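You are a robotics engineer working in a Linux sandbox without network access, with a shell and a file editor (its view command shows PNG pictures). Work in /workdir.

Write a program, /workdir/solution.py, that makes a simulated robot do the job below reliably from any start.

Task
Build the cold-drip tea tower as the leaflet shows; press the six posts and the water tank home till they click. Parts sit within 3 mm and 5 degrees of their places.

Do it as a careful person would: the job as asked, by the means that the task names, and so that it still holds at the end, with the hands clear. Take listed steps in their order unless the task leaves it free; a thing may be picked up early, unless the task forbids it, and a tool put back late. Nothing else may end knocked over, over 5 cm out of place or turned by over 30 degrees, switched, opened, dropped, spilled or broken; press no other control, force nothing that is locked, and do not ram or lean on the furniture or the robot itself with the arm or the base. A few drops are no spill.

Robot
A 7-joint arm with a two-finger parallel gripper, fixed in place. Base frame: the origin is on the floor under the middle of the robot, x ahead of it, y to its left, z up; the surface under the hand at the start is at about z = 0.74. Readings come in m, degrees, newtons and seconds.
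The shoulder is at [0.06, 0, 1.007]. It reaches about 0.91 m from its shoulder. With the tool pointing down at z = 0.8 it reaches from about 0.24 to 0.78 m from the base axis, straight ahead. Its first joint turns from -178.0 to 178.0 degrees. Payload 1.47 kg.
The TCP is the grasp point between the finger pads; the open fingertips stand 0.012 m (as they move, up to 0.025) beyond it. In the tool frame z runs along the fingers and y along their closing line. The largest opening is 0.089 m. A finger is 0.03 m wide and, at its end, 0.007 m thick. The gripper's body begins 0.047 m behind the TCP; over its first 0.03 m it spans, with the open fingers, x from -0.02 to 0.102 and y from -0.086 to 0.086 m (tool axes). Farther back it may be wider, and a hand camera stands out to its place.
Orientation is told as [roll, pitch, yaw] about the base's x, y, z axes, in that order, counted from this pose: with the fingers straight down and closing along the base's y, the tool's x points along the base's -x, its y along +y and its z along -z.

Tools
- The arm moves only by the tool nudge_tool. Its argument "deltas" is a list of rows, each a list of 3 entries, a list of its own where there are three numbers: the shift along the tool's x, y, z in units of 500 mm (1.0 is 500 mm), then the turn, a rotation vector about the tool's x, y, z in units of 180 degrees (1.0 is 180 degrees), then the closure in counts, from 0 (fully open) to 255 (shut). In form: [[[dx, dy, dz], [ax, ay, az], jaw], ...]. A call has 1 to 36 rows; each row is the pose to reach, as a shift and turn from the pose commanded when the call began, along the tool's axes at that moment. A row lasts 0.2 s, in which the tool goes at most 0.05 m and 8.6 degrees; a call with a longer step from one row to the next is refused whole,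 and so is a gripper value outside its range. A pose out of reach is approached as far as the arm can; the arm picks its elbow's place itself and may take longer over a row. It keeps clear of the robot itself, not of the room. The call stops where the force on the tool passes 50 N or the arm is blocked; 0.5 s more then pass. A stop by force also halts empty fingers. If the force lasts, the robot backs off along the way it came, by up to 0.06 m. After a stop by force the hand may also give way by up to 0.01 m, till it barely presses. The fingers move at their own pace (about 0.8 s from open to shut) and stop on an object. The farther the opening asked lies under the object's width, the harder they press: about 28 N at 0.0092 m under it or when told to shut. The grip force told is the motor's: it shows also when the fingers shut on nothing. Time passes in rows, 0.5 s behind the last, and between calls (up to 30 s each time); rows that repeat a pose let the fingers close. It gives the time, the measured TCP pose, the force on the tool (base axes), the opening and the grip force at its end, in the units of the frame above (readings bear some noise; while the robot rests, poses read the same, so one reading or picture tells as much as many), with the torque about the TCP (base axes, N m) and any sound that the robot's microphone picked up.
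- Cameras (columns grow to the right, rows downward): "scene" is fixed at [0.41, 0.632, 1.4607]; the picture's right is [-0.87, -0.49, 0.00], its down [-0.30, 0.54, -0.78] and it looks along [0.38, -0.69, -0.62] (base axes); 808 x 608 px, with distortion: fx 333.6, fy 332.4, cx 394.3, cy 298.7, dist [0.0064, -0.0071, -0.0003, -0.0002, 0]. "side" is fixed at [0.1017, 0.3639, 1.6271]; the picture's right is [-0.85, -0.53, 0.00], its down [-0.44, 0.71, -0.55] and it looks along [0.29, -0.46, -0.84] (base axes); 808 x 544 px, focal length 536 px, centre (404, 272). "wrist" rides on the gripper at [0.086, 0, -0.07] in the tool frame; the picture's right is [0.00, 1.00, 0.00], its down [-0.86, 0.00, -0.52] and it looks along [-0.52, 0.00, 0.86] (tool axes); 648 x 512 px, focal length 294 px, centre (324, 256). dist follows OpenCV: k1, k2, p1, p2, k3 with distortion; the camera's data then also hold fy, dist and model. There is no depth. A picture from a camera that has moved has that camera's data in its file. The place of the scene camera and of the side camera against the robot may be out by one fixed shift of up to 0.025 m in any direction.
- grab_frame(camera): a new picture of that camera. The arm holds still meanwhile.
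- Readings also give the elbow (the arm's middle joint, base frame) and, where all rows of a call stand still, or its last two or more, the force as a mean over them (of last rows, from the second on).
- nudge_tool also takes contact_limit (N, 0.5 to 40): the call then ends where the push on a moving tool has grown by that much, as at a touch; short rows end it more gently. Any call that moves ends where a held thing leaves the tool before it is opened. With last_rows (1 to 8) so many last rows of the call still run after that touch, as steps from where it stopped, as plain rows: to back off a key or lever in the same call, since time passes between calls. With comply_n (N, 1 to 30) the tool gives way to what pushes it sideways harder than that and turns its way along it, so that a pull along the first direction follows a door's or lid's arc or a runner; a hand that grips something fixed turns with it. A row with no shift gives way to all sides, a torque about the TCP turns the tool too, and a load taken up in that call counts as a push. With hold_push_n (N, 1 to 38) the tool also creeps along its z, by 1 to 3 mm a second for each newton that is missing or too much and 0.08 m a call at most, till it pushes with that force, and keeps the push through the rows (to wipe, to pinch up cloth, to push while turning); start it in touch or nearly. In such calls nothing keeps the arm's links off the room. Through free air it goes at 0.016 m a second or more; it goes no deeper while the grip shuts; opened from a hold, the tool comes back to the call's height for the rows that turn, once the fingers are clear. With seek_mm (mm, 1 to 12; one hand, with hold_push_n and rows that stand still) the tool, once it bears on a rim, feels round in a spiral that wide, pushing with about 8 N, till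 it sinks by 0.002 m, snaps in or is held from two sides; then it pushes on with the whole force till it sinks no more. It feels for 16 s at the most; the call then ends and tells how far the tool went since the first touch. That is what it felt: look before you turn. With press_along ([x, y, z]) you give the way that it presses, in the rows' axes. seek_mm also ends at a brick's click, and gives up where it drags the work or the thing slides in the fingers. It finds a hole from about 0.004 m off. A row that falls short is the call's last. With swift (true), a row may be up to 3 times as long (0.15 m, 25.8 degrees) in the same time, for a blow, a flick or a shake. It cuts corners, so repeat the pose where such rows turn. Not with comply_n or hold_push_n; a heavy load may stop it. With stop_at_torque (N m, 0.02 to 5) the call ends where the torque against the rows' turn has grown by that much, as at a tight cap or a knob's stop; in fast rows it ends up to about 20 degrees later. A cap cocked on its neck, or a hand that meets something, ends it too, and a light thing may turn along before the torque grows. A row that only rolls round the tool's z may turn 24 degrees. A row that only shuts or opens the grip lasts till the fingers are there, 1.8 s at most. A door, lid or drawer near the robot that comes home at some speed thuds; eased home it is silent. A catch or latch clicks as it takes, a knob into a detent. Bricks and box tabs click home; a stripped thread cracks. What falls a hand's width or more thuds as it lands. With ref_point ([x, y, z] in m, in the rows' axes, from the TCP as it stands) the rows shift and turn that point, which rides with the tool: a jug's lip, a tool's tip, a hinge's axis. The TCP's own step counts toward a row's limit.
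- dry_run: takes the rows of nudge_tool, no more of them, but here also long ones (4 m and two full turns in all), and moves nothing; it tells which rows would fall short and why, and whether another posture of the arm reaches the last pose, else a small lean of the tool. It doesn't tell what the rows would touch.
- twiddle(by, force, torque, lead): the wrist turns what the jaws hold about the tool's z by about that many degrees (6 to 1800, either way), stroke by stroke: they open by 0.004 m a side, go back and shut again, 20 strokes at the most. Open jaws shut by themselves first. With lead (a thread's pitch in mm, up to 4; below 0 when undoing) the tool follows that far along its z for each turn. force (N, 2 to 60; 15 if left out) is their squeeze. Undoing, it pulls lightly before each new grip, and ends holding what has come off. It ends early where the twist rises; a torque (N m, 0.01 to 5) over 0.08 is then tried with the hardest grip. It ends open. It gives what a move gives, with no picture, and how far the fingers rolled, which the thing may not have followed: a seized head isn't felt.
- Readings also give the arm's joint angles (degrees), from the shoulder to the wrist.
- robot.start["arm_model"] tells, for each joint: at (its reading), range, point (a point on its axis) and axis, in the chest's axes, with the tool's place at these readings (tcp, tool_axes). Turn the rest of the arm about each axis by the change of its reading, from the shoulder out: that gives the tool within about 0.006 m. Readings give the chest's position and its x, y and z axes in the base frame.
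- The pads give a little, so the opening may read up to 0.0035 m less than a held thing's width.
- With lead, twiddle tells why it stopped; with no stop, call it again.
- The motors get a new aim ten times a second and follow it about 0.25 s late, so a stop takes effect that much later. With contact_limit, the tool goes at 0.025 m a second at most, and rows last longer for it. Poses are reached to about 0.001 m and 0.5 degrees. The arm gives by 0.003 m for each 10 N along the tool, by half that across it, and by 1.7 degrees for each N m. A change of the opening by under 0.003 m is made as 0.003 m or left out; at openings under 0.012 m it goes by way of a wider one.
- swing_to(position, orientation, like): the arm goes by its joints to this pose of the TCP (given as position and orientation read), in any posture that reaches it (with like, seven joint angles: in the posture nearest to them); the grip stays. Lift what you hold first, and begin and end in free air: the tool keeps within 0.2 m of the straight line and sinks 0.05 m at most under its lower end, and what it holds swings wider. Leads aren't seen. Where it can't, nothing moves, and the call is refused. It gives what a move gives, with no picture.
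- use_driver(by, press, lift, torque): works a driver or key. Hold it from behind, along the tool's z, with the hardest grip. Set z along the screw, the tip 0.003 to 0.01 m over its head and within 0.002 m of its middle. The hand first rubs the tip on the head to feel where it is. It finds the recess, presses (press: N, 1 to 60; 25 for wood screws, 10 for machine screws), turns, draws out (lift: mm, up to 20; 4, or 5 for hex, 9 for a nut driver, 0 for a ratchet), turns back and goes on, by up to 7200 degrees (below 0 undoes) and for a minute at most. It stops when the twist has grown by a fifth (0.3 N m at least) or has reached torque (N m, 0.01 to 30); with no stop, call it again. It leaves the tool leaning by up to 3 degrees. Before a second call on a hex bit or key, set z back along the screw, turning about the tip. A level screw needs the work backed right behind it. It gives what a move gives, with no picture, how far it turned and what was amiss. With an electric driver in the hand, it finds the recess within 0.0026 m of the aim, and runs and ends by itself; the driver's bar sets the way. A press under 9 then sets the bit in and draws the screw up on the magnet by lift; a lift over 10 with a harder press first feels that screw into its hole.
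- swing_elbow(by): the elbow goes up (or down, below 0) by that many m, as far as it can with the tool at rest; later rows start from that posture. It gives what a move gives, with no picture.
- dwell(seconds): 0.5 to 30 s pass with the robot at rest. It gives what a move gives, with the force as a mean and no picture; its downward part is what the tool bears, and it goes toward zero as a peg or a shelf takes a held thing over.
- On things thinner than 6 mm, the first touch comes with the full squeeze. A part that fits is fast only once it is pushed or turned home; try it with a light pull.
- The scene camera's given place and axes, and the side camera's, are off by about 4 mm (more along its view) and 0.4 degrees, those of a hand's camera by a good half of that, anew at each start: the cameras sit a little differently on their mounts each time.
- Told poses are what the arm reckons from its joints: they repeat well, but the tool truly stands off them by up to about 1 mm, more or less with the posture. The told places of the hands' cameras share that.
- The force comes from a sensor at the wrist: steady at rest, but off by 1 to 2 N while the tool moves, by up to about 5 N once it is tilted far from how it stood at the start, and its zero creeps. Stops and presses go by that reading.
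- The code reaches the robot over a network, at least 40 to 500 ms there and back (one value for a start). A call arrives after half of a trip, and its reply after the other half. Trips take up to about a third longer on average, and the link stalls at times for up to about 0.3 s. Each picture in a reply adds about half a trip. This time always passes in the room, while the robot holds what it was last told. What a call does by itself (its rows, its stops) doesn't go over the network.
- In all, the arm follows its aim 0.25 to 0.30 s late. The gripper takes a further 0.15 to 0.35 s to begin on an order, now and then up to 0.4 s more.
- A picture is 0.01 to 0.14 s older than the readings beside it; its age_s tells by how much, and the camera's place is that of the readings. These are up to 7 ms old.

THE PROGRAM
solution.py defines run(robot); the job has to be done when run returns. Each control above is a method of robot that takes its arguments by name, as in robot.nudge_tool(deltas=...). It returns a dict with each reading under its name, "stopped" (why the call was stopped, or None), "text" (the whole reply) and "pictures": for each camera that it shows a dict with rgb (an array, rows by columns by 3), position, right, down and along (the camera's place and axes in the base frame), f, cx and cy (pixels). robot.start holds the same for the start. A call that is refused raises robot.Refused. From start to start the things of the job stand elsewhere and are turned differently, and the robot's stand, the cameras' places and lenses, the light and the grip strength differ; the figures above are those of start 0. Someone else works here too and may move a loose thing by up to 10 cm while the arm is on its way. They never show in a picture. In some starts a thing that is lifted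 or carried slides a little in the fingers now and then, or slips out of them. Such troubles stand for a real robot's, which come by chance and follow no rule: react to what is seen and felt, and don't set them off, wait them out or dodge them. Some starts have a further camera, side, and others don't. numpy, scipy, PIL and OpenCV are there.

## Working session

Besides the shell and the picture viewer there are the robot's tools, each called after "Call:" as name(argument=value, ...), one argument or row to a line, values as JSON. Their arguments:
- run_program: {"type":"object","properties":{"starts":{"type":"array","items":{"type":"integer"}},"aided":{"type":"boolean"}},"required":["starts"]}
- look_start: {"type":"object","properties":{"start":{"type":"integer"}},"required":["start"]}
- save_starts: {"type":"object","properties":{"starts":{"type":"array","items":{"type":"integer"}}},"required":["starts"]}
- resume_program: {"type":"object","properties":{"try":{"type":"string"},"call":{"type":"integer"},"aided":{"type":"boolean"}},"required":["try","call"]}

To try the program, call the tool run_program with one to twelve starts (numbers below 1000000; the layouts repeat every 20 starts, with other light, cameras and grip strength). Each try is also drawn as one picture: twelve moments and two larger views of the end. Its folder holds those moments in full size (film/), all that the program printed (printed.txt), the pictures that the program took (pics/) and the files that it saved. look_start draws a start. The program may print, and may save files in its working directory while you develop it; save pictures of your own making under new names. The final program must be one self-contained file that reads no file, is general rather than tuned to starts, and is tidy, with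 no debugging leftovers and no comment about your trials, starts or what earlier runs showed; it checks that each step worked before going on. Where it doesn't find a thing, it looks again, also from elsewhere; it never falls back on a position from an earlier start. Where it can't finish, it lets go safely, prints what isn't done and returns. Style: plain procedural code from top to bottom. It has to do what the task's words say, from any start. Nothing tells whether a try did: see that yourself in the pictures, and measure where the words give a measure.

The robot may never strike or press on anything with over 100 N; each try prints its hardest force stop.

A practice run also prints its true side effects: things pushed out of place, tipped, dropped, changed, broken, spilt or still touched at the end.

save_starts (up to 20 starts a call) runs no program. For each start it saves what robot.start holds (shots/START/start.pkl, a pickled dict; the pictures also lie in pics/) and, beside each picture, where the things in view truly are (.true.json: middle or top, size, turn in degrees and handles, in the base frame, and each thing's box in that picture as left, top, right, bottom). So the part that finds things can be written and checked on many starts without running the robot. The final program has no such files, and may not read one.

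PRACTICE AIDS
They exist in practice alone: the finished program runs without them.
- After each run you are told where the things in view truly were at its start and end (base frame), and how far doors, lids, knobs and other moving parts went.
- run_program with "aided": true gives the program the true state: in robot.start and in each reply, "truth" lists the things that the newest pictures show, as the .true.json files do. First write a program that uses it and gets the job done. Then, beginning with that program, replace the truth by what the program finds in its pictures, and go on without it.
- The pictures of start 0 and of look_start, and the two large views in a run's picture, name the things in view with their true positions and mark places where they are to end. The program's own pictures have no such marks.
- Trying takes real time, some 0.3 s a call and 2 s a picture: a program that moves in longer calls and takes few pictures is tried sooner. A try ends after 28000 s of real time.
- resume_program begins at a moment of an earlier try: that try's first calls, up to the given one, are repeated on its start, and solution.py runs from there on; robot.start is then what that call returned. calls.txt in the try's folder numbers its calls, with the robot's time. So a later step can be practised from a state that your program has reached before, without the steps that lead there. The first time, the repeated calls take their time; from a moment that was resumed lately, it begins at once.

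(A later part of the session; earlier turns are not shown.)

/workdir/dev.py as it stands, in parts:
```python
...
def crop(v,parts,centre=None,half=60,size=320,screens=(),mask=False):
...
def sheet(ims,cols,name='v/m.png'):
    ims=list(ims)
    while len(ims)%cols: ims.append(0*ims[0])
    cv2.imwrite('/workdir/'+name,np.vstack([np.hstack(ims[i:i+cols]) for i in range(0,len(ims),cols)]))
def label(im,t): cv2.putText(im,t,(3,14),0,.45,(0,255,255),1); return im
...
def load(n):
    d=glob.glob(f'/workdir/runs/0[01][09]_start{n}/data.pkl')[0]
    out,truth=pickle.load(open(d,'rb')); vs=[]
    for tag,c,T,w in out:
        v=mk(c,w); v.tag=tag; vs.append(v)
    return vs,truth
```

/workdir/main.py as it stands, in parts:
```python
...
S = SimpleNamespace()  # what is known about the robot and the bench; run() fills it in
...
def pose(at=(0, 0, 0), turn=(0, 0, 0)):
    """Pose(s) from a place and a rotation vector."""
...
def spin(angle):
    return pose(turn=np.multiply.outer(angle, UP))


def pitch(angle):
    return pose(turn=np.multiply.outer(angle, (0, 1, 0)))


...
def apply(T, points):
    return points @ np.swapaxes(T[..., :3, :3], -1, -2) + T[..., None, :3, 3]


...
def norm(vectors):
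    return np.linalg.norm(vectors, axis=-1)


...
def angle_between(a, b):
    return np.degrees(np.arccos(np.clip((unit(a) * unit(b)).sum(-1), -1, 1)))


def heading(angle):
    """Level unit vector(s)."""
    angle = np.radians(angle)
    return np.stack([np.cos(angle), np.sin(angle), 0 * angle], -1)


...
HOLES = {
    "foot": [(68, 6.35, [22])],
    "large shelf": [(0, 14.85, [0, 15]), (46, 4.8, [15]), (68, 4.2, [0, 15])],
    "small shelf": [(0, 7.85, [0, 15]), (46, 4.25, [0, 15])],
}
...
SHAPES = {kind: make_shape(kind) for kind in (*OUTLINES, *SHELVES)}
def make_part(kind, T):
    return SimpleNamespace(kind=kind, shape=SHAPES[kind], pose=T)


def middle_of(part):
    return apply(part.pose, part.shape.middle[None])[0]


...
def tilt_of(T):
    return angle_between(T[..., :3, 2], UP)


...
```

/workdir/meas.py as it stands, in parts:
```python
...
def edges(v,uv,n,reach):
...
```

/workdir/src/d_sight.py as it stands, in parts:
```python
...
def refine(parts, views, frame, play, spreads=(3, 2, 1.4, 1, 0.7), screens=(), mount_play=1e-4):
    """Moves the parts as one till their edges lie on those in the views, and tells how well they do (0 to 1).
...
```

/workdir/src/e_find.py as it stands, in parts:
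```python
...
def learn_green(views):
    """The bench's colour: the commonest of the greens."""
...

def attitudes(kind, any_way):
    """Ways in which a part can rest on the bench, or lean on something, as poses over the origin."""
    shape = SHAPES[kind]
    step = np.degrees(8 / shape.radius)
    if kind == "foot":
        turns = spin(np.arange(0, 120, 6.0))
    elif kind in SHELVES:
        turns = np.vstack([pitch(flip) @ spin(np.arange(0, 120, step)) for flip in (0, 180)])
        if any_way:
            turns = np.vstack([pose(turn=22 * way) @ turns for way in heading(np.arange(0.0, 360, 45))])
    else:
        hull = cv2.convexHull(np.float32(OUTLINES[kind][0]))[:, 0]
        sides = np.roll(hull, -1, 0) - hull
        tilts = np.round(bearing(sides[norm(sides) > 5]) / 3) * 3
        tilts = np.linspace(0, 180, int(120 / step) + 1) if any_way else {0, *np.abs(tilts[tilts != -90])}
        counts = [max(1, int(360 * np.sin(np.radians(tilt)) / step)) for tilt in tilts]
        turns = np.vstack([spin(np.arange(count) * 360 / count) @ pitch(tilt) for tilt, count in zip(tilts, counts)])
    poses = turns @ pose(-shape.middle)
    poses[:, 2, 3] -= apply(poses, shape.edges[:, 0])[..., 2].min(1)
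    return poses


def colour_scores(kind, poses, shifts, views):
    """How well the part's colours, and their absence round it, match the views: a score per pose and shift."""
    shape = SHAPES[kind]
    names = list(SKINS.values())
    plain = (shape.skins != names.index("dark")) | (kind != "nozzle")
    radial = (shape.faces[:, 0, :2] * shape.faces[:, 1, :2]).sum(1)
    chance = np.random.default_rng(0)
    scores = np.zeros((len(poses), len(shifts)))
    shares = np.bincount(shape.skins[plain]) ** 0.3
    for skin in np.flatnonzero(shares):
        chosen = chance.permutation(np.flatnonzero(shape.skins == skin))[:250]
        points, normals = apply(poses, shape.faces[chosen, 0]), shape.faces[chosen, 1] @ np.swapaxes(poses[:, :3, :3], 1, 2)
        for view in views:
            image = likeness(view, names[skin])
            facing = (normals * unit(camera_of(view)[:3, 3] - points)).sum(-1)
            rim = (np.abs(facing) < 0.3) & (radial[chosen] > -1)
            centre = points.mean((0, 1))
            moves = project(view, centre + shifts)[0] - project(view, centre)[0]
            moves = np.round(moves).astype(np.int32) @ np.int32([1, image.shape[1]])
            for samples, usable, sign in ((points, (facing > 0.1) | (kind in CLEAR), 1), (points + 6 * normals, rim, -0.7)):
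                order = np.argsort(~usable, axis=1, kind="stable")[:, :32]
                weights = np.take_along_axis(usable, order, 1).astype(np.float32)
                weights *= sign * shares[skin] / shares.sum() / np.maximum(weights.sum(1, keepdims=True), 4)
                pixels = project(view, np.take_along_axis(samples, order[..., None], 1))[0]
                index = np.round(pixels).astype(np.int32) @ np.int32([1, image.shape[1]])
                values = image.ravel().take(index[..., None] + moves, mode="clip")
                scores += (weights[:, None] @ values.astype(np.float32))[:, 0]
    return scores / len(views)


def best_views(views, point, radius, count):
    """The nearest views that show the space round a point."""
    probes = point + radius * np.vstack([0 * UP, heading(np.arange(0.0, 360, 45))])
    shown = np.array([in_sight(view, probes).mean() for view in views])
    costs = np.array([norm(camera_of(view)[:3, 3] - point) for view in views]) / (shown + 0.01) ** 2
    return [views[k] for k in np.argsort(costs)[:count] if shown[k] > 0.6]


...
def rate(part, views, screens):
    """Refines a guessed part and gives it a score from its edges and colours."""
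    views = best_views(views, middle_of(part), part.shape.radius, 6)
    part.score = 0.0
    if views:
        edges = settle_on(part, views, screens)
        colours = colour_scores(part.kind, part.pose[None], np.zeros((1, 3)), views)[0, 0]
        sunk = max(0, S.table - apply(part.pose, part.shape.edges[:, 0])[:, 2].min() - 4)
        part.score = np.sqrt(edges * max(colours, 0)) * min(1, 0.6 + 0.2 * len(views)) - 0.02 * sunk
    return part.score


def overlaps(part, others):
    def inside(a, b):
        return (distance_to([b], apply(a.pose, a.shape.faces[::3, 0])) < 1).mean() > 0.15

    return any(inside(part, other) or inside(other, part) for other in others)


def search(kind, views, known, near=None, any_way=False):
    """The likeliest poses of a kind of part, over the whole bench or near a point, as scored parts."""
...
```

```bash
cd /workdir; cat exp_assemble0.py; cat base.py | head -120; ls runs shots | head -70
```

```text
import numpy as np, cv2, pickle, json
from scipy.spatial.transform import Rotation as Rot
R0=np.diag([-1.,1.,-1.])
def RofO(o): return Rot.from_euler('xyz',o,degrees=True).as_matrix()@R0
def OofR(R): return Rot.from_matrix(R@R0).as_euler('xyz',degrees=True).tolist()
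def look_pose(campos,target,up=(0,0,1.),flip=True):
    a=np.array(target,float)-campos; a/=np.linalg.norm(a)
    r=np.cross(a,up); r/=np.linalg.norm(r)
    if flip: r=-r
    d=np.cross(a,r)
    C=np.array([[0,1,0],[-.8563,0,-.5165],[-.5165,0,.8563]])
    R=np.stack([r,d,a],1)@C
    return np.array(campos)-R@np.array([.086,0,-.07]),R
ARM={}
def arm_init(start):
    m=start['arm_model']
    ARM.update(at=np.array(m['at']),rng=np.array(m['range']),pt=np.array(m['point']),ax=np.array(m['axis']),tcp=np.array(m['tcp']),R=np.array(m['tool_axes']).T,chest=np.array(start['chest position']))
    ARM['ax']/=np.linalg.norm(ARM['ax'],axis=1)[:,None]
def fk(q):
    R=np.eye(3); t=ARM['chest'].copy(); P=[];A=[]
    Rs=Rot.from_rotvec(ARM['ax']*np.radians(q-ARM['at'])[:,None]).as_matrix()
    for i in range(7):
        P.append(R@ARM['pt'][i]+t); A.append(R@ARM['ax'][i])
        t=t+R@(ARM['pt'][i]-Rs[i]@ARM['pt'][i]); R=R@Rs[i]
    return R@ARM['tcp']+t,R@ARM['R'],np.array(P),np.array(A)
def ik(p,R,q0=None):
    az=np.degrees(np.arctan2(p[1],p[0]-.06))
    best=None
    seeds=[q0] if q0 is not None else [np.array([az,10,0,100,0,70,j7]) for j7 in (-120,0,120)]
    for s in seeds:
        q=np.array(s,float)
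        for it in range(60):
            t,Rq,P,A=fk(q)
            e=np.r_[p-t,0.3*Rot.from_matrix(R@Rq.T).as_rotvec()]
            J=np.r_[np.cross(A,t-P).T,0.3*A.T]
            W=np.array([1,1,.4,1,1,1,1.])
            Jw=J*W
            Ji=Jw.T@np.linalg.inv(Jw@Jw.T+1e-4*np.eye(6))
            dq=W*(Ji@e)
            dq*=min(1,0.4/np.abs(dq).max())
            q=np.clip(q+np.degrees(dq),ARM['rng'][:,0]+2,ARM['rng'][:,1]-2)
            if np.linalg.norm(e)<2e-4: break
        if np.linalg.norm(e)<1e-3:
            c=abs(q[2])+abs(q[4])*.5+abs(q[6])*.1
            if best is None or c<best[0]: best=(c,q)
    return None if best is None else best[1]
def swing(robot,p,R):
    q=ik(np.array(p),R)
    if q is None: print('no ik',p,OofR(R)); return None
    try: return robot.swing_to(position=list(map(float,p)),orientation=OofR(R),like=q.tolist())
    except robot.Refused as e: print('refused',e); return None
def down(yaw,tilt=0):
    return Rot.from_euler('z',yaw,degrees=True).as_matrix()@Rot.from_euler('y',tilt,degrees=True).as_matrix()@R0
S={}
def note(r):
    S['p']=np.array(r['position']); S['R']=RofO(r['orientation']); S['r']=r; S['q']=np.array(r['joint angles']); return r
def counts(w): return float(np.clip((0.089-w)/0.089*255,0,255))
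def tip(w):
    s=(w/2-0.009035)/0.055
    return 0.012+0.055*np.sqrt(1-s*s)-0.04204
def line(robot,p,R=None,jaw=None,step=.03,turn=7,hold=0,**kw):
    R=S['R'] if R is None else R
    if jaw is not None: S['jaw']=jaw
    d=S['R'].T@(np.array(p)-S['p']); a=Rot.from_matrix(S['R'].T@R).as_rotvec(degrees=True)
    n=int(min(36-hold,max(1,np.ceil(np.linalg.norm(d)/step),np.ceil(np.linalg.norm(a)/turn))))
    rows=[[(d*k/n/.5).tolist(),(a*k/n/180).tolist(),int(S['jaw'])] for k in list(range(1,n+1))+[n]*hold]
    return note(robot.nudge_tool(deltas=rows,**kw))
def grip(robot,jaw):
    S['jaw']=jaw
    return note(robot.nudge_tool(deltas=[[[0,0,0],[0,0,0],int(jaw)]]*2))
def brief(r): return ' '.join(f"{k}={r.get(k)}" for k in ('clock','position','orientation','force','moment','opening','finger_force','stopped'))+' | '+' / '.join(l for l in r['text'].split('\n') if l.split(':')[0] not in ('clock','position','orientation','force','moment','opening','finger_force','joint angles','elbow','chest position','chest axes'))
def go(robot,p,R):
    r=swing(robot,p,R)
    if r is not None: note(r)
    return r
def move(robot,p,R=None,jaw=None,step=.03,turn=7,hold=0,**kw):
    R=S['cR'] if R is None else R
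    if jaw is not None: S['jaw']=jaw
    d=S['cR'].T@(np.array(p)-S['cp']); a=Rot.from_matrix(S['cR'].T@R).as_rotvec(degrees=True)
    n=int(min(36-hold,max(1,np.ceil(np.linalg.norm(d)/step),np.ceil(np.linalg.norm(a)/turn))))
    rows=[[(d*k/n/.5).tolist(),(a*k/n/180).tolist(),int(S['jaw'])] for k in list(range(1,n+1))+[n]*hold]
    r=note(robot.nudge_tool(deltas=rows,**kw))
    if r['stopped'] or 'hold_push_n' in kw or np.linalg.norm(S['p']-p)>.002: S['cp'],S['cR']=S['p'].copy(),S['R'].copy()
    else: S['cp'],S['cR']=np.array(p,float),R
    return r
def goto(robot,p,R):
    r=go(robot,p,R); S['cp'],S['cR']=np.array(p,float),R
    return r
def settle(robot,p,R,n=4):
    for k in range(n):
        e=np.array(p)-S['p']
        if np.linalg.norm(e[:2])<.0004: break
        move(robot,S['cp']+.7*e*[1,1,0],hold=1)
def short(r,t=None):
    s='t=%.0f p=%s o=%s F=%s w=%.1f'%(r['clock'],(np.array(r['position'])*1000).round(1).tolist(),r['orientation'],r['force'],r['opening']*1000)
    return s+' stop=%s '%r['stopped']+' / '.join(l for l in r['text'].split('\n') if l.split(':')[0] not in ('clock','position','orientation','force','moment','opening','finger_force','joint angles','elbow','chest position','chest axes','mean force') and not l.startswith('joints allow'))+str([k for k in r if k not in ['stopped', 'text', 'clock', 'position', 'orientation', 'force', 'mean force', 'moment', 'opening', 'finger_force', 'joint angles', 'elbow', 'chest position', 'chest axes', 'pictures','truth'] and not k.startswith('joints')] or '')
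def run(robot):
    arm_init(robot.start); note(robot.start); S['jaw']=0; S['cp']=S['p'].copy(); S['cR']=S['R'].copy()
    T0=.7397
    OUT=[]
    def snap(tag):
        r=robot.grab_frame(camera='wrist'); OUT.append((tag,r['pictures']['wrist'],S['p'].copy(),S['R'].copy(),S['r']['opening']))
        pickle.dump(OUT,open('views.pkl','wb'))
    def azi(c): return np.degrees(np.arctan2(c[1],c[0]-.06))
    def job(n,c,z0,grip_z,w,dst,zdst,depth,yaw0=None,yaw1=None,press=0,high=1.05):
        c=np.array(c)/1000; dst=np.array(dst)/1000
        R=down(azi(c)+180 if yaw0 is None else yaw0); R1=down(azi(dst)+180 if yaw1 is None else yaw1)
        off=grip_z+tip(w)
        print('=====',n)
        S['jaw']=counts(w+.02)
        goto(robot,[*c,high],R); move(robot,[*c,T0+z0+off+.04]); settle(robot,[*c,0],R)
        move(robot,[*c,T0+z0+off],step=.008,contact_limit=8); settle(robot,[*c,0],R)
        r=grip(robot,255); print('grip',short(r)); off=S['p'][2]-T0-z0
        move(robot,S['cp']+[0,0,.025],step=.008); move(robot,[*c,high]); snap(n+' hand')
        goto(robot,[*dst,max(high,T0+zdst+off+depth+.02)],R1)
        z=T0+zdst+off
        move(robot,[*dst,z+depth+.004]); settle(robot,[*dst,0],R1); print('above',short(S['r'])); snap(n+' above')
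        r=move(robot,[*dst,z-.004],step=.002,contact_limit=6); print('down dz=%.1f'%((S['p'][2]-z)*1000),short(r))
        if press:
            for F in (10,18,26,34):
                r=move(robot,S['cp'],hold=6,hold_push_n=F); print('push',F,'dz=%.1f'%((S['p'][2]-z)*1000),short(r))
                if 'click' in r['text']: break
            r=move(robot,S['cp'],hold=4,hold_push_n=3); print('relax dz=%.1f'%((S['p'][2]-z)*1000),short(r))
        snap(n+' in')
        r=grip(robot,counts(w+.014)); print('open',short(r))
        move(robot,S['cp']+[0,0,.05],step=.01); snap(n+' done'); move(robot,[*dst,max(high,S['p'][2])])
    F=np.array([421.4,-123.83]); a0=np.degrees(np.arctan2(-96.68+123.83,483.75-421.4))
    def at(R,a): return F+R*np.array([np.cos(np.radians(a)),np.sin(np.radians(a))])
    job('carafe',(270.78,-59.94),0,.060,.041,F,.016,.007,high=1.0)
    d=np.array([-7.24,51.5])
    for k in range(3):
        job('thick',np.array([339.67,145.39])+d*(k-1),.007,.080,.021,at(68,a0+120*k),.012,.011,yaw0=188,press=1)
    ya=np.degrees(np.arctan2(118.99-135.35,611.7-545.74))+120
    u=np.array([np.cos(np.radians(ya)),np.sin(np.radians(ya))])
    job('large',np.array([545.74,135.35])+48*u,0,.003,.027,at(48,a0+120),.121,.014,yaw0=ya,yaw1=a0+120,high=1.0)
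    job('amber',(599.48,-298.73),0,.045,.052,F,.136-.022,.023)
    job('infuser',(354.34,-485.5),0,.037,.054,F,.184-.035,.036,high=1.08)
    job('dish',(442.13,-498.46),0,.009,.054,F,.196-.0075,.008)
    for k in range(3):
        job('thin',np.array([284.34,137.66])+d*(k-1),.007,.070,.015,at(46,a0+120*k),.136-.010,.011,yaw0=188,yaw1=a0+120*k+(180 if k==0 else 0),press=1,high=1.12)
    ya=np.degrees(np.arctan2(-313.29+302.95,450.05-405.18))+120
    u=np.array([np.cos(np.radians(ya)),np.sin(np.radians(ya))])
    job('small',np.array([405.18,-302.95])+40*u,0,.003,.027,at(40,a0+120),.219,.014,yaw0=ya,yaw1=a0+120,high=1.08)
    job('nozzle',(228.38,-519.1),0,.027,.030,F,.234-.021,.022,yaw0=226,high=1.1)
    print('===== tank')
    ax=np.array([np.cos(np.radians(63.95)),np.sin(np.radians(63.95)),0]); b=np.array([.25139,-.40384,.7689])
    th=np.radians(45); Z=np.array([0,0,1.])
    zt=-ax*np.sin(th)-Z*np.cos(th); xt=-ax*np.cos(th)+Z*np.sin(th); R=np.stack([xt,np.cross(zt,xt),zt],1)
    p=b+ax*.047-zt*.004
    S['jaw']=0
    goto(robot,p+[0,0,.25],R); move(robot,p-zt*.05+[0,0,.02]); snap('tank pre'); move(robot,p-zt*.04); move(robot,p,step=.008,contact_limit=8); print(short(S['r']))
    r=grip(robot,255); print(short(r)); bt=S['R'].T@(b-S['p']); at_=S['R'].T@ax
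    move(robot,S['cp']+[0,0,.025],step=.008); move(robot,S['cp']+[0,0,.25]); snap('tank hand')
    R1=down(azi(F/1000)+180,-45)
    print('axis',R1@at_)
    tgt=np.r_[F/1000,T0+.255-.0125]
    goto(robot,[.3,-.35,1.12],down(120,-45))
    for yaw in (90,):
        R1=down(azi(F/1000)+yaw,-45); p=tgt-R1@bt
        goto(robot,p+[0,0,.05],R1); print(short(S['r']),S['q']); move(robot,p+[0,0,.017]); settle(robot,p,R1); snap('tank above')
        r=move(robot,p-[0,0,.004],step=.002,contact_limit=6); print('down dz=%.1f'%((S['p'][2]-p[2])*1000),short(r))
        for Fz in (10,18,26,34):
            r=move(robot,S['cp'],hold=6,hold_push_n=Fz,press_along=(S['cR'].T@-Z).tolist()); print('push',Fz,'dz=%.1f'%((S['p'][2]-p[2])*1000),short(r))
            if 'click' in r['text']: break
        snap('tank in')
        r=grip(robot,0); move(robot,S['cp']-R1[:,2]*.06,step=.01); snap('tank done'); move(robot,S['cp']+[0,0,.04])
    goto(robot,[.3,-.3,1.15],down(140))
    job('lid',(271.43,-224.88),0,.015,.017,F,.255-.0125+.07-.0075,.008,high=1.14)
    for y in (180,90,270):
        goto(robot,[*(F/1000),1.15],down(azi(F/1000)+y)); snap('end')
    goto(robot,[.3,-.4,1.15],down(120))
    robot.grab_frame(camera='side')
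import numpy as np, cv2, pickle, json
from scipy.spatial.transform import Rotation as Rot
R0=np.diag([-1.,1.,-1.])
def RofO(o): return Rot.from_euler('xyz',o,degrees=True).as_matrix()@R0
def OofR(R): return Rot.from_matrix(R@R0).as_euler('xyz',degrees=True).tolist()
def look_pose(campos,target,up=(0,0,1.),flip=True):
    a=np.array(target,float)-campos; a/=np.linalg.norm(a)
    r=np.cross(a,up); r/=np.linalg.norm(r)
    if flip: r=-r
    d=np.cross(a,r)
    C=np.array([[0,1,0],[-.8563,0,-.5165],[-.5165,0,.8563]])
    R=np.stack([r,d,a],1)@C
    return np.array(campos)-R@np.array([.086,0,-.07]),R
ARM={}
def arm_init(start):
    m=start['arm_model']
    ARM.update(at=np.array(m['at']),rng=np.array(m['range']),pt=np.array(m['point']),ax=np.array(m['axis']),tcp=np.array(m['tcp']),R=np.array(m['tool_axes']).T,chest=np.array(start['chest position']))
    ARM['ax']/=np.linalg.norm(ARM['ax'],axis=1)[:,None]
def fk(q):
    R=np.eye(3); t=ARM['chest'].copy(); P=[];A=[]
    Rs=Rot.from_rotvec(ARM['ax']*np.radians(q-ARM['at'])[:,None]).as_matrix()
    for i in range(7):
        P.append(R@ARM['pt'][i]+t); A.append(R@ARM['ax'][i])
        t=t+R@(ARM['pt'][i]-Rs[i]@ARM['pt'][i]); R=R@Rs[i]
    return R@ARM['tcp']+t,R@ARM['R'],np.array(P),np.array(A)
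def ik(p,R,q0=None):
    az=np.degrees(np.arctan2(p[1],p[0]-.06))
    best=None
    seeds=[q0] if q0 is not None else [np.array([az,10,0,100,0,70,j7]) for j7 in (-120,0,120)]
    for s in seeds:
        q=np.array(s,float)
        for it in range(60):
            t,Rq,P,A=fk(q)
            e=np.r_[p-t,0.3*Rot.from_matrix(R@Rq.T).as_rotvec()]
            J=np.r_[np.cross(A,t-P).T,0.3*A.T]
            W=np.array([1,1,.4,1,1,1,1.])
            Jw=J*W
            Ji=Jw.T@np.linalg.inv(Jw@Jw.T+1e-4*np.eye(6))
            dq=W*(Ji@e)
            dq*=min(1,0.4/np.abs(dq).max())
            q=np.clip(q+np.degrees(dq),ARM['rng'][:,0]+2,ARM['rng'][:,1]-2)
            if np.linalg.norm(e)<2e-4: break
        if np.linalg.norm(e)<1e-3:
            c=abs(q[2])+abs(q[4])*.5+abs(q[6])*.1
            if best is None or c<best[0]: best=(c,q)
    return None if best is None else best[1]
def swing(robot,p,R):
    q=ik(np.array(p),R)
    if q is None: print('no ik',p,OofR(R)); return None
    try: return robot.swing_to(position=list(map(float,p)),orientation=OofR(R),like=q.tolist())
    except robot.Refused as e: print('refused',e); return None
def down(yaw,tilt=0):
    return Rot.from_euler('z',yaw,degrees=True).as_matrix()@Rot.from_euler('y',tilt,degrees=True).as_matrix()@R0
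S={}
def note(r):
    S['p']=np.array(r['position']); S['R']=RofO(r['orientation']); S['r']=r; S['q']=np.array(r['joint angles']); return r
def counts(w): return float(np.clip((0.089-w)/0.089*255,0,255))
def tip(w):
    s=(w/2-0.009035)/0.055
    return 0.012+0.055*np.sqrt(1-s*s)-0.04204
def line(robot,p,R=None,jaw=None,step=.03,turn=7,hold=0,**kw):
    R=S['R'] if R is None else R
    if jaw is not None: S['jaw']=jaw
    d=S['R'].T@(np.array(p)-S['p']); a=Rot.from_matrix(S['R'].T@R).as_rotvec(degrees=True)
    n=int(min(36-hold,max(1,np.ceil(np.linalg.norm(d)/step),np.ceil(np.linalg.norm(a)/turn))))
    rows=[[(d*k/n/.5).tolist(),(a*k/n/180).tolist(),int(S['jaw'])] for k in list(range(1,n+1))+[n]*hold]
    return note(robot.nudge_tool(deltas=rows,**kw))
def grip(robot,jaw):
    S['jaw']=jaw
    return note(robot.nudge_tool(deltas=[[[0,0,0],[0,0,0],int(jaw)]]*2))
def brief(r): return ' '.join(f"{k}={r.get(k)}" for k in ('clock','position','orientation','force','moment','opening','finger_force','stopped'))+' | '+' / '.join(l for l in r['text'].split('\n') if l.split(':')[0] not in ('clock','position','orientation','force','moment','opening','finger_force','joint angles','elbow','chest position','chest axes'))
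def go(robot,p,R):
    r=swing(robot,p,R)
    if r is not None: note(r)
    return r
def move(robot,p,R=None,jaw=None,step=.03,turn=7,hold=0,**kw):
    R=S['cR'] if R is None else R
    if jaw is not None: S['jaw']=jaw
    d=S['cR'].T@(np.array(p)-S['cp']); a=Rot.from_matrix(S['cR'].T@R).as_rotvec(degrees=True)
    n=int(min(36-hold,max(1,np.ceil(np.linalg.norm(d)/step),np.ceil(np.linalg.norm(a)/turn))))
    rows=[[(d*k/n/.5).tolist(),(a*k/n/180).tolist(),int(S['jaw'])] for k in list(range(1,n+1))+[n]*hold]
    r=note(robot.nudge_tool(deltas=rows,**kw))
    if r['stopped'] or 'hold_push_n' in kw or np.linalg.norm(S['p']-p)>.002: S['cp'],S['cR']=S['p'].copy(),S['R'].copy()
    else: S['cp'],S['cR']=np.array(p,float),R
    return r
def goto(robot,p,R):
    r=go(robot,p,R); S['cp'],S['cR']=np.array(p,float),R
    return r
def settle(robot,p,R,n=4):
    for k in range(n):
        e=np.array(p)-S['p']
        if np.linalg.norm(e[:2])<.0004: break
        move(robot,S['cp']+.7*e*[1,1,0],hold=1)
def short(r,t=None):
    s='t=%.0f p=%s o=%s F=%s w=%.1f'%(r['clock'],(np.array(r['position'])*1000).round(1).tolist(),r['orientation'],r['force'],r['opening']*1000)
    return s+' stop=%s '%r['stopped']+' / '.join(l for l in r['text'].split('\n') if l.split(':')[0] not in ('clock','position','orientation','force','moment','opening','finger_force','joint angles','elbow','chest position','chest axes','mean force') and not l.startswith('joints allow'))+str([k for k in r if k not in ['stopped', 'text', 'clock', 'position', 'orientation', 'force', 'mean force', 'moment', 'opening', 'finger_force', 'joint angles', 'elbow', 'chest position', 'chest axes', 'pictures','truth'] and not k.startswith('joints')] or '')
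runs:
002_start1
003_start0
004_start0
005_start0
006_start0
007_start0
008_start0
009_start20
009_start21
009_start22
009_start23
009_start24
009_start25
009_start26
009_start27
009_start28
009_start29
010_start30
010_start31
010_start32
010_start33
010_start34
010_start35
010_start36
010_start37
010_start38
010_start39

shots:
0
1
10
11
12
13
14
15
16
17
18
19
2
3
4
5
6
7
8
9
```

View /workdir/start0/pics/000_scene.png

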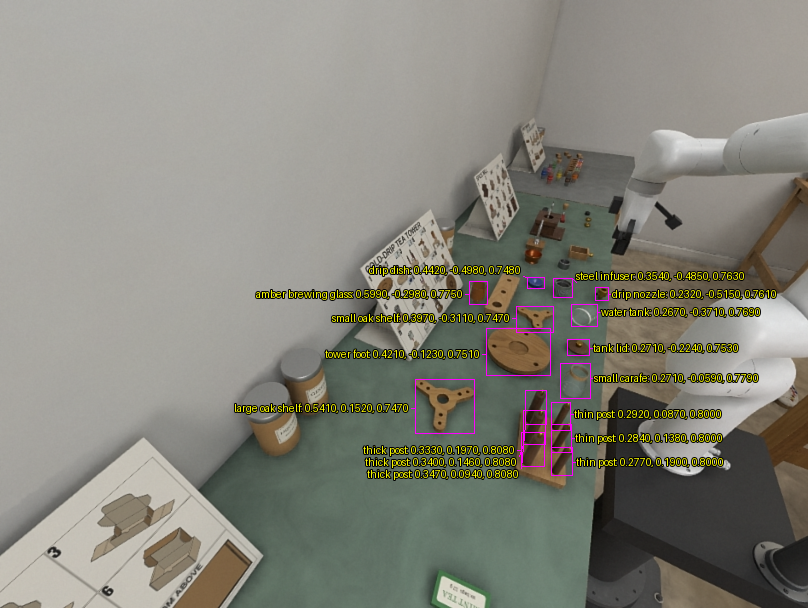

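```bash
cd /workdir; cat > a.py <<'E'
from dev import *
GT=pickle.load(open('gt.pkl','rb'))
for n in range(20,40):
    s=''
    for k,T in GT[n][0]:
        p=make_part(k,T); m=middle_of(p); t=tilt_of(T)
        if 'post' in k and t<3: continue
        s+='%s r%.0f'%(k[:4],norm((m-S.shoulder)[:2]))+(' t%.0f'%t if t>3 else '')+(' z%.0f'%(apply(T,p.shape.edges[:,0])[:,2].min()-739.6) if apply(T,p.shape.edges[:,0])[:,2].min()>742 else '')+'; '
    print(n,len(GT[n][0]),s)
E
python a.py; python - <<'E'
import json,glob
d=json.load(open(glob.glob('/workdir/shots/3/pics/*scene*.true.json')[0]))
for t in (d if isinstance(d,list) else d['things']): print(t)
E
```

```text
20 16 foot r381; cara r219; larg r504; ambe r616; infu r567 z2; dish r628; smal r459; nozz r546; lid r307; tank r426 t90; 
21 16 foot r404; cara r426; larg r650; ambe r689; infu r632; dish r522; smal r540; nozz r613; lid r436; tank r711 t90; 
22 16 foot r414; cara r353 z3; larg r561; ambe r756; infu r635; dish r480; smal r451; nozz r685; lid r349; tank r503 t89; 
23 16 foot r554; cara r428; larg r688; ambe r748; infu r563; dish r437; smal r465; nozz r559; lid r374; tank r510 t138; 
24 16 foot r532; cara r374; larg r591; ambe r694; infu r775; dish r350; smal r483; nozz r688 t89; lid r373; tank r515 t90; 
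25 16 foot r442; cara r541; larg r562; ambe r625 t84; infu r485; dish r550; smal r419; nozz r660; lid r284; tank r384 t90; 
26 16 foot r554; cara r372; larg r718; ambe r423; infu r846; dish r484; smal r630; nozz r793; lid r560; tank r592 t91; 
27 16 foot r467; cara r287; larg r569; ambe r587; infu r607; dish r495; smal r443; nozz r752; lid r227; tank r410 t90; 
28 16 foot r621; cara r464; larg r690; ambe r731; infu r410; dish r656; smal r546; nozz r747; lid r418; tank r503 t90; 
29 16 foot r514; cara r276; larg r574; ambe r690; infu r852; dish r566; smal r376; nozz r614; lid r345; tank r554 t90 z18; 
30 16 foot r558; cara r397; larg r652; ambe r761 t89; infu r517; dish r353; smal r484; nozz r845 t88; lid r335; tank r503 t88 z14; 
31 16 foot r463; cara r231; larg r571; ambe r236; infu r537; dish r488; smal r444; nozz r337; lid r319; tank r650 t89; 
32 16 foot r468; cara r303; larg r518; ambe r842; infu r769; dish r508; smal r518; nozz r725; lid r363; tank r421 t90; 
33 16 foot r610; cara r428; larg r611; ambe r759; infu r709; dish r633; smal r438; nozz r841; lid r370; tank r602 t90; 
34 16 foot r504; cara r316; larg r645; ambe r600; infu r671; dish r509; smal r688; nozz r688; lid r414; tank r510 t83 z9; 
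35 16 foot r396; cara r637; larg r674; ambe r547; infu r745; dish r480; smal r481; nozz r416; lid r337; tank r465 t90; 
36 16 foot r475; cara r343; larg r501; ambe r593; infu r801; dish r415; smal r509; nozz r478; lid r614; tank r459 t89; 
37 16 foot r489; cara r705; larg r701; ambe r776; infu r689; dish r591; smal r617; nozz r644; lid r493; tank r664 t138; 
38 16 foot r546; cara r399; larg r644; ambe r698; infu r640; dish r390; smal r542; nozz r730; lid r373; tank r532 t89; 
39 16 foot r585; cara r356; larg r737; ambe r644; infu r580; dish r499; smal r382; nozz r552; lid r421; tank r531 t89; 
{'name': 'tower foot', 'centre': [0.612, 0.033, 0.751], 'size': [0.172, 0.172, 0.022], 'yaw': 95.0, 'tilt': 0, 'foot_top_z': [0.74, 0.762], 'box': [235, 268, 322, 327]}
{'name': 'small carafe', 'centre': [0.454, 0.168, 0.779], 'size': [0.053, 0.053, 0.078], 'yaw': -86.0, 'tilt': 0, 'foot_top_z': [0.74, 0.818], 'box': [313, 320, 347, 371]}
{'name': 'large oak shelf', 'centre': [0.641, 0.371, 0.747], 'size': [0.149, 0.133, 0.015], 'yaw': -141.0, 'tilt': 0, 'foot_top_z': [0.74, 0.755], 'box': [104, 399, 224, 496]}
{'name': 'amber brewing glass', 'centre': [0.695, -0.392, 0.775], 'size': [0.052, 0.052, 0.07], 'yaw': -21.0, 'tilt': 0, 'foot_top_z': [0.74, 0.81], 'box': [306, 177, 327, 205]}
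{'name': 'steel infuser', 'centre': [0.547, -0.281, 0.763], 'size': [0.054, 0.054, 0.047], 'yaw': -90.0, 'tilt': 0, 'foot_top_z': [0.74, 0.787], 'box': [344, 208, 366, 233]}
{'name': 'drip dish', 'centre': [0.377, -0.299, 0.748], 'size': [0.054, 0.054, 0.017], 'yaw': 80.0, 'tilt': 0, 'foot_top_z': [0.74, 0.757], 'box': [411, 223, 432, 238]}
{'name': 'small oak shelf', 'centre': [0.501, -0.141, 0.747], 'size': [0.109, 0.098, 0.015], 'yaw': -9.0, 'tilt': 0, 'foot_top_z': [0.74, 0.755], 'box': [342, 241, 385, 273]}
{'name': 'drip nozzle', 'centre': [0.482, -0.367, 0.761], 'size': [0.03, 0.042, 0.042], 'yaw': -27.0, 'tilt': 0, 'foot_top_z': [0.74, 0.782], 'box': [381, 200, 394, 218]}
{'name': 'tank lid', 'centre': [0.434, 0.014, 0.753], 'size': [0.059, 0.059, 0.027], 'yaw': -153.0, 'tilt': 0, 'foot_top_z': [0.74, 0.767], 'box': [352, 295, 381, 315]}
{'name': 'thick post', 'centre': [0.446, 0.437, 0.808], 'size': [0.021, 0.021, 0.122], 'yaw': -83.0, 'tilt': 0, 'foot_top_z': [0.747, 0.869], 'box': [237, 460, 272, 515]}
{'name': 'thick post', 'centre': [0.453, 0.386, 0.808], 'size': [0.021, 0.021, 0.122], 'yaw': -83.0, 'tilt': 0, 'foot_top_z': [0.747, 0.869], 'box': [254, 420, 285, 476]}
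{'name': 'thick post', 'centre': [0.459, 0.334, 0.808], 'size': [0.021, 0.021, 0.122], 'yaw': -83.0, 'tilt': 0, 'foot_top_z': [0.747, 0.869], 'box': [268, 385, 296, 441]}
{'name': 'thin post', 'centre': [0.39, 0.43, 0.8], 'size': [0.015, 0.015, 0.106], 'yaw': -83.0, 'tilt': 0, 'foot_top_z': [0.747, 0.853], 'box': [291, 472, 313, 518]}
{'name': 'thin post', 'centre': [0.397, 0.378, 0.8], 'size': [0.015, 0.015, 0.106], 'yaw': -83.0, 'tilt': 0, 'foot_top_z': [0.747, 0.853], 'box': [304, 432, 322, 478]}
{'name': 'thin post', 'centre': [0.404, 0.327, 0.8], 'size': [0.015, 0.015, 0.106], 'yaw': -83.0, 'tilt': 0, 'foot_top_z': [0.747, 0.853], 'box': [314, 397, 331, 443]}
{'name': 'water tank', 'centre': [0.506, -0.238, 0.77], 'size': [0.058, 0.058, 0.07], 'yaw': -58.0, 'tilt': 44, 'foot_top_z': [0.717, 0.823], 'box': [353, 211, 383, 242]}
```

```bash
cd /workdir; python - <<'E'
import re
s=open('src/e_find.py').read()
a=s.index('def attitudes'); b=s.index('def colour_scores')
s=s[:a]+'''def attitudes(kind, any_way):
    """Ways in which a part can rest on the bench, or lean on something, as poses over the origin."""
    shape = SHAPES[kind]
    step = np.degrees(8 / shape.radius)
    if kind in HOLES:
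        flips = (0, 180) if kind == "large shelf" else (0,)
        turns = np.vstack([pitch(flip) @ spin(np.arange(0, 120, step)) for flip in flips])
        if any_way:
            turns = np.vstack([turns] + [pose(turn=15 * way) @ turns for way in heading(np.arange(0.0, 360, 45))])
    else:
        tilts = np.arange(181.0)
        heights = -apply(pitch(tilts), shape.edges[:, 0] - shape.middle)[..., 2].min(1)
        tilts = tilts[::int(1.5 * step)] if any_way else tilts[heights == ndimage.minimum_filter1d(heights, 21)]
        counts = [max(1, int(360 * np.sin(np.radians(tilt)) / step)) for tilt in tilts]
        turns = np.vstack([spin(np.arange(count) * 360 / count) @ pitch(tilt) for tilt, count in zip(tilts, counts)])
    poses = turns @ pose(-shape.middle)
    poses[:, 2, 3] -= apply(poses, shape.edges[:, 0])[..., 2].min(1)
    return poses


'''+s[b:]
s=s.replace("part.score = np.sqrt(edges * max(colours, 0)) * min(1, 0.6 + 0.2 * len(views)) - 0.02 * sunk","part.score = np.sqrt(edges * max(colours, 0)) * min(1, 0.6 + 0.2 * len(views)) - 0.02 * sunk\n        part.score *= 1 - 0.04 * (tilt_of(part.pose) > 150)")
open('src/e_find.py','w').write(s)
E
cat > a.py <<'E'
from dev import *
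GT=pickle.load(open('gt.pkl','rb'))
if len(sys.argv)==1:
  for k in SHAPES: print(k,len(attitudes(k,False)),len(attitudes(k,True)),np.unique(tilt_of(attitudes(k,False)).round()),end='; ')
ORDER=['foot','large shelf','small shelf','dish','lid','thick post','thin post','infuser','nozzle','amber glass','carafe','tank']
for n in map(int,sys.argv[1:]):
    vs,_=load(n); vs=[v for v in vs if v.tag!='foot']; gt=[make_part(*a) for a in GT[n][0]]; S.mount_error=GT[n][1]; learn_green(vs)
    known=[]; t=time.time(); s=''
    for k in ORDER:
        f=search(k,vs,known); need=3 if 'post' in k else 1; s+=' |'+k[:4]
        def desc(p):
            d=[(norm(middle_of(p)-middle_of(g)),g) for g in gt]; d,g=min(d,key=lambda x:x[0])
            a=angle_between(p.pose[:3,2],g.pose[:3,2])
            return ' %.2f%s'%(p.score,('' if d<4 and a<6 else '(%.0f,%.0f)'%(d,a)) if g.kind==k and d<40 else '['+g.kind[:5]+']' if d<40 else '-')
        for p in f:
            if not overlaps(p,known):
                if need: known.append(p); s+=desc(p); need-=1
                else: s+=' >'+desc(p); break
        s+=' MISS'*need
    print(n,'%.0fs'%(time.time()-t),s,flush=True)
    pickle.dump([(p.kind,p.pose) for p in known],open(f'found{n}.pkl','wb'))
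E
python a.py; echo; export OMP_NUM_THREADS=1 OPENBLAS_NUM_THREADS=1; (python a.py 30 31 32 33 34 > o1.txt &  python a.py 35 36 37 38 39 > o2.txt; wait); cat o1.txt o2.txt
```

```text
foot 23 207 [0.]; carafe 38 294 [  0.  90. 180.]; thick post 49 495 [ 0. 90.]; thin post 41 392 [90.]; amber glass 36 258 [  0.  90. 180.]; infuser 29 167 [  0.  83. 180.]; dish 2 105 [  0. 180.]; nozzle 17 110 [  0.  43. 180.]; tank 64 292 [  0.  46.  90. 180.]; lid 15 119 [  0. 145. 180.]; large shelf 46 414 [  0. 180.]; small shelf 17 153 [0.]; 
30 100s  |foot 0.77 > 0.19- |larg 0.62 > 0.21[small] |smal 0.43 > 0.26- |dish 0.70 > 0.25(21,167) |lid 0.65 > 0.34- |thic 0.55 0.54 0.53 > 0.34- |thin 0.34- 0.30- 0.28[amber] > 0.28- |infu 0.51(4,0) > 0.25- |nozz 0.42(13,95) > 0.24- |ambe 0.51- > 0.46 |cara 0.33 > 0.20[tank] |tank 0.47(1,27) > 0.17-
31 108s  |foot 0.86 > 0.22- |larg 0.69 > 0.33[small] |smal 0.76 > 0.30- |dish 0.66 |lid 0.68 > 0.34- |thic 0.63 0.61 0.60 > 0.30[thin ] |thin 0.37- 0.29- 0.28- > 0.27- |infu 0.39(6,84) > 0.28- |nozz 0.75 > 0.21(30,60) |ambe 0.52 > 0.31- |cara 0.43 > 0.35[tank] |tank 0.55 > 0.16-
32 104s  |foot 0.83 > 0.21- |larg 0.71 > 0.32[small] |smal 0.73 > 0.25- |dish 0.68 > 0.34(24,9) |lid 0.68 > 0.28- |thic 0.62 0.55 0.47 > 0.26- |thin 0.32- 0.31- 0.27- > 0.25- |infu 0.66 > 0.36(26,91) |nozz 0.68 > 0.23- |ambe 0.55 > 0.37- |cara 0.35 > 0.19[tank] |tank 0.50 > 0.17-
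33 90s  |foot 0.81 > 0.24- |larg 0.72 > 0.32[small] |smal 0.74 > 0.27- |dish 0.71 > 0.27- |lid 0.70 > 0.33- |thic 0.64 0.57 0.53 > 0.28[thin ] |thin 0.31- 0.27- 0.26(37,91) > 0.25- |infu 0.67 > 0.35(21,84) |nozz 0.62 > 0.18[amber] |ambe 0.50 > 0.46- |cara 0.38 > 0.31[tank] |tank 0.55 > 0.28-
34 95s  |foot 0.83 > 0.23- |larg 0.68 > 0.32[small] |smal 0.72 > 0.25- |dish 0.27(5,0) > 0.15- |lid 0.72 > 0.31- |thic 0.60 0.59 0.54 > 0.27[thin ] |thin 0.32- 0.30(40,102) 0.28- > 0.28- |infu 0.64 > 0.36- |nozz 0.71 > 0.26- |ambe 0.52 > 0.38- |cara 0.19- > 0.19- |tank 0.48(5,22) > 0.13-
35 100s  |foot 0.80 > 0.19- |larg 0.69 > 0.34[small] |smal 0.75 > 0.23- |dish 0.73 > 0.32(23,18) |lid 0.72 > 0.29- |thic 0.63 0.63 0.61 > 0.38- |thin 0.39- 0.33- 0.29- > 0.26- |infu 0.67 > 0.27- |nozz 0.75 > 0.19- |ambe 0.53 > 0.37- |cara 0.21- > 0.18- |tank 0.56 > 0.15-
36 103s  |foot 0.84 > 0.23- |larg 0.71 > 0.29[small] |smal 0.69 > 0.28- |dish 0.65 > 0.19(29,16) |lid 0.70 > 0.31- |thic 0.59 0.58 0.58 > 0.28[thin ] |thin 0.32- 0.29- 0.27- > 0.24- |infu 0.69 > 0.34(25,95) |nozz 0.62(3,8) > 0.28- |ambe 0.51 > 0.37- |cara 0.21[tank] > 0.18(21,86) |tank 0.24- > 0.22-
37 82s  |foot 0.82 > 0.23- |larg 0.65 > 0.33[small] |smal 0.74 > 0.25- |dish 0.71 > 0.18- |lid 0.71 > 0.31- |thic 0.60 0.53 0.36(16,0) > 0.33[thin ] |thin 0.31- 0.30- 0.29- > 0.29- |infu 0.64 > 0.22- |nozz 0.71 > 0.20- |ambe 0.49 > 0.41- |cara 0.39 > 0.25- |tank 0.51(14,150) > 0.23-
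38 88s  |foot 0.83 > 0.23- |larg 0.67 > 0.32[small] |smal 0.72 > 0.25- |dish 0.73 > 0.16[lid] |lid 0.71 > 0.34- |thic 0.63 0.56 0.54 > 0.30[thin ] |thin 0.34- 0.29- 0.28- > 0.25- |infu 0.65 > 0.23- |nozz 0.66 > 0.16[amber] |ambe 0.46- > 0.36(15,89) |cara 0.38 > 0.25- |tank 0.54 > 0.26-
39 93s  |foot 0.79 > 0.23- |larg 0.69 > 0.31[small] |smal 0.69 > 0.24- |dish 0.67 > 0.19[lid] |lid 0.68 > 0.30- |thic 0.58 0.58 0.57 > 0.26- |thin 0.29- 0.26- 0.25- > 0.24- |infu 0.60 > 0.36- |nozz 0.70 > 0.25- |ambe 0.44- > 0.42(22,180) |cara 0.20- > 0.17- |tank 0.51 > 0.18-
```

```bash
cd /workdir; sed -i 's/tilts\[heights == ndimage.minimum_filter1d(heights, 21)\]/tilts[heights == ndimage.minimum_filter1d(heights, 9)]/' src/e_find.py; cat > a2.py <<'E'
from dev import *
GT=pickle.load(open('gt.pkl','rb'))
for k in SHAPES: print(k,np.unique(tilt_of(attitudes(k,False)).round()),end='; ')
ims=[]
for n,k in ((30,'amber glass'),(38,'amber glass'),(39,'amber glass'),(34,'carafe'),(35,'carafe'),(36,'carafe'),(39,'carafe'),(31,'infuser')):
    vs,_=load(n); vs=[v for v in vs if v.tag!='foot']; gt=[make_part(*a) for a in GT[n][0]]; S.mount_error=GT[n][1]; learn_green(vs)
    f=[make_part(*a) for a in pickle.load(open(f'found{n}.pkl','rb'))]
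    for ps in (f,gt):
        p=[p for p in ps if p.kind==k][0]
        bv=best_views(vs,middle_of(p),40,6)
        e=refine([p],bv,p.pose,[1e-3]*6,(.7,)); c=colour_scores(k,p.pose[None],np.zeros((1,3)),bv)[0,0]
        for i,v in enumerate(bv[:2]): ims.append(label(crop(v,[p] if i else [],middle_of(p),half=70,size=190),'%d %s %.2f %.2f'%(n,k[:4],e,c)))
sheet(ims,8)
E
python a2.py
```

```text
foot [0.]; carafe [  0.  90. 180.]; thick post [ 0. 90.]; thin post [ 0. 90.]; amber glass [  0.  61.  90. 180.]; infuser [  0.  83. 180.]; dish [  0. 180.]; nozzle [  0.  43. 140. 180.]; tank [  0.  46.  90. 180.]; lid [  0. 145. 180.]; large shelf [  0. 180.]; small shelf [0.]; 
```

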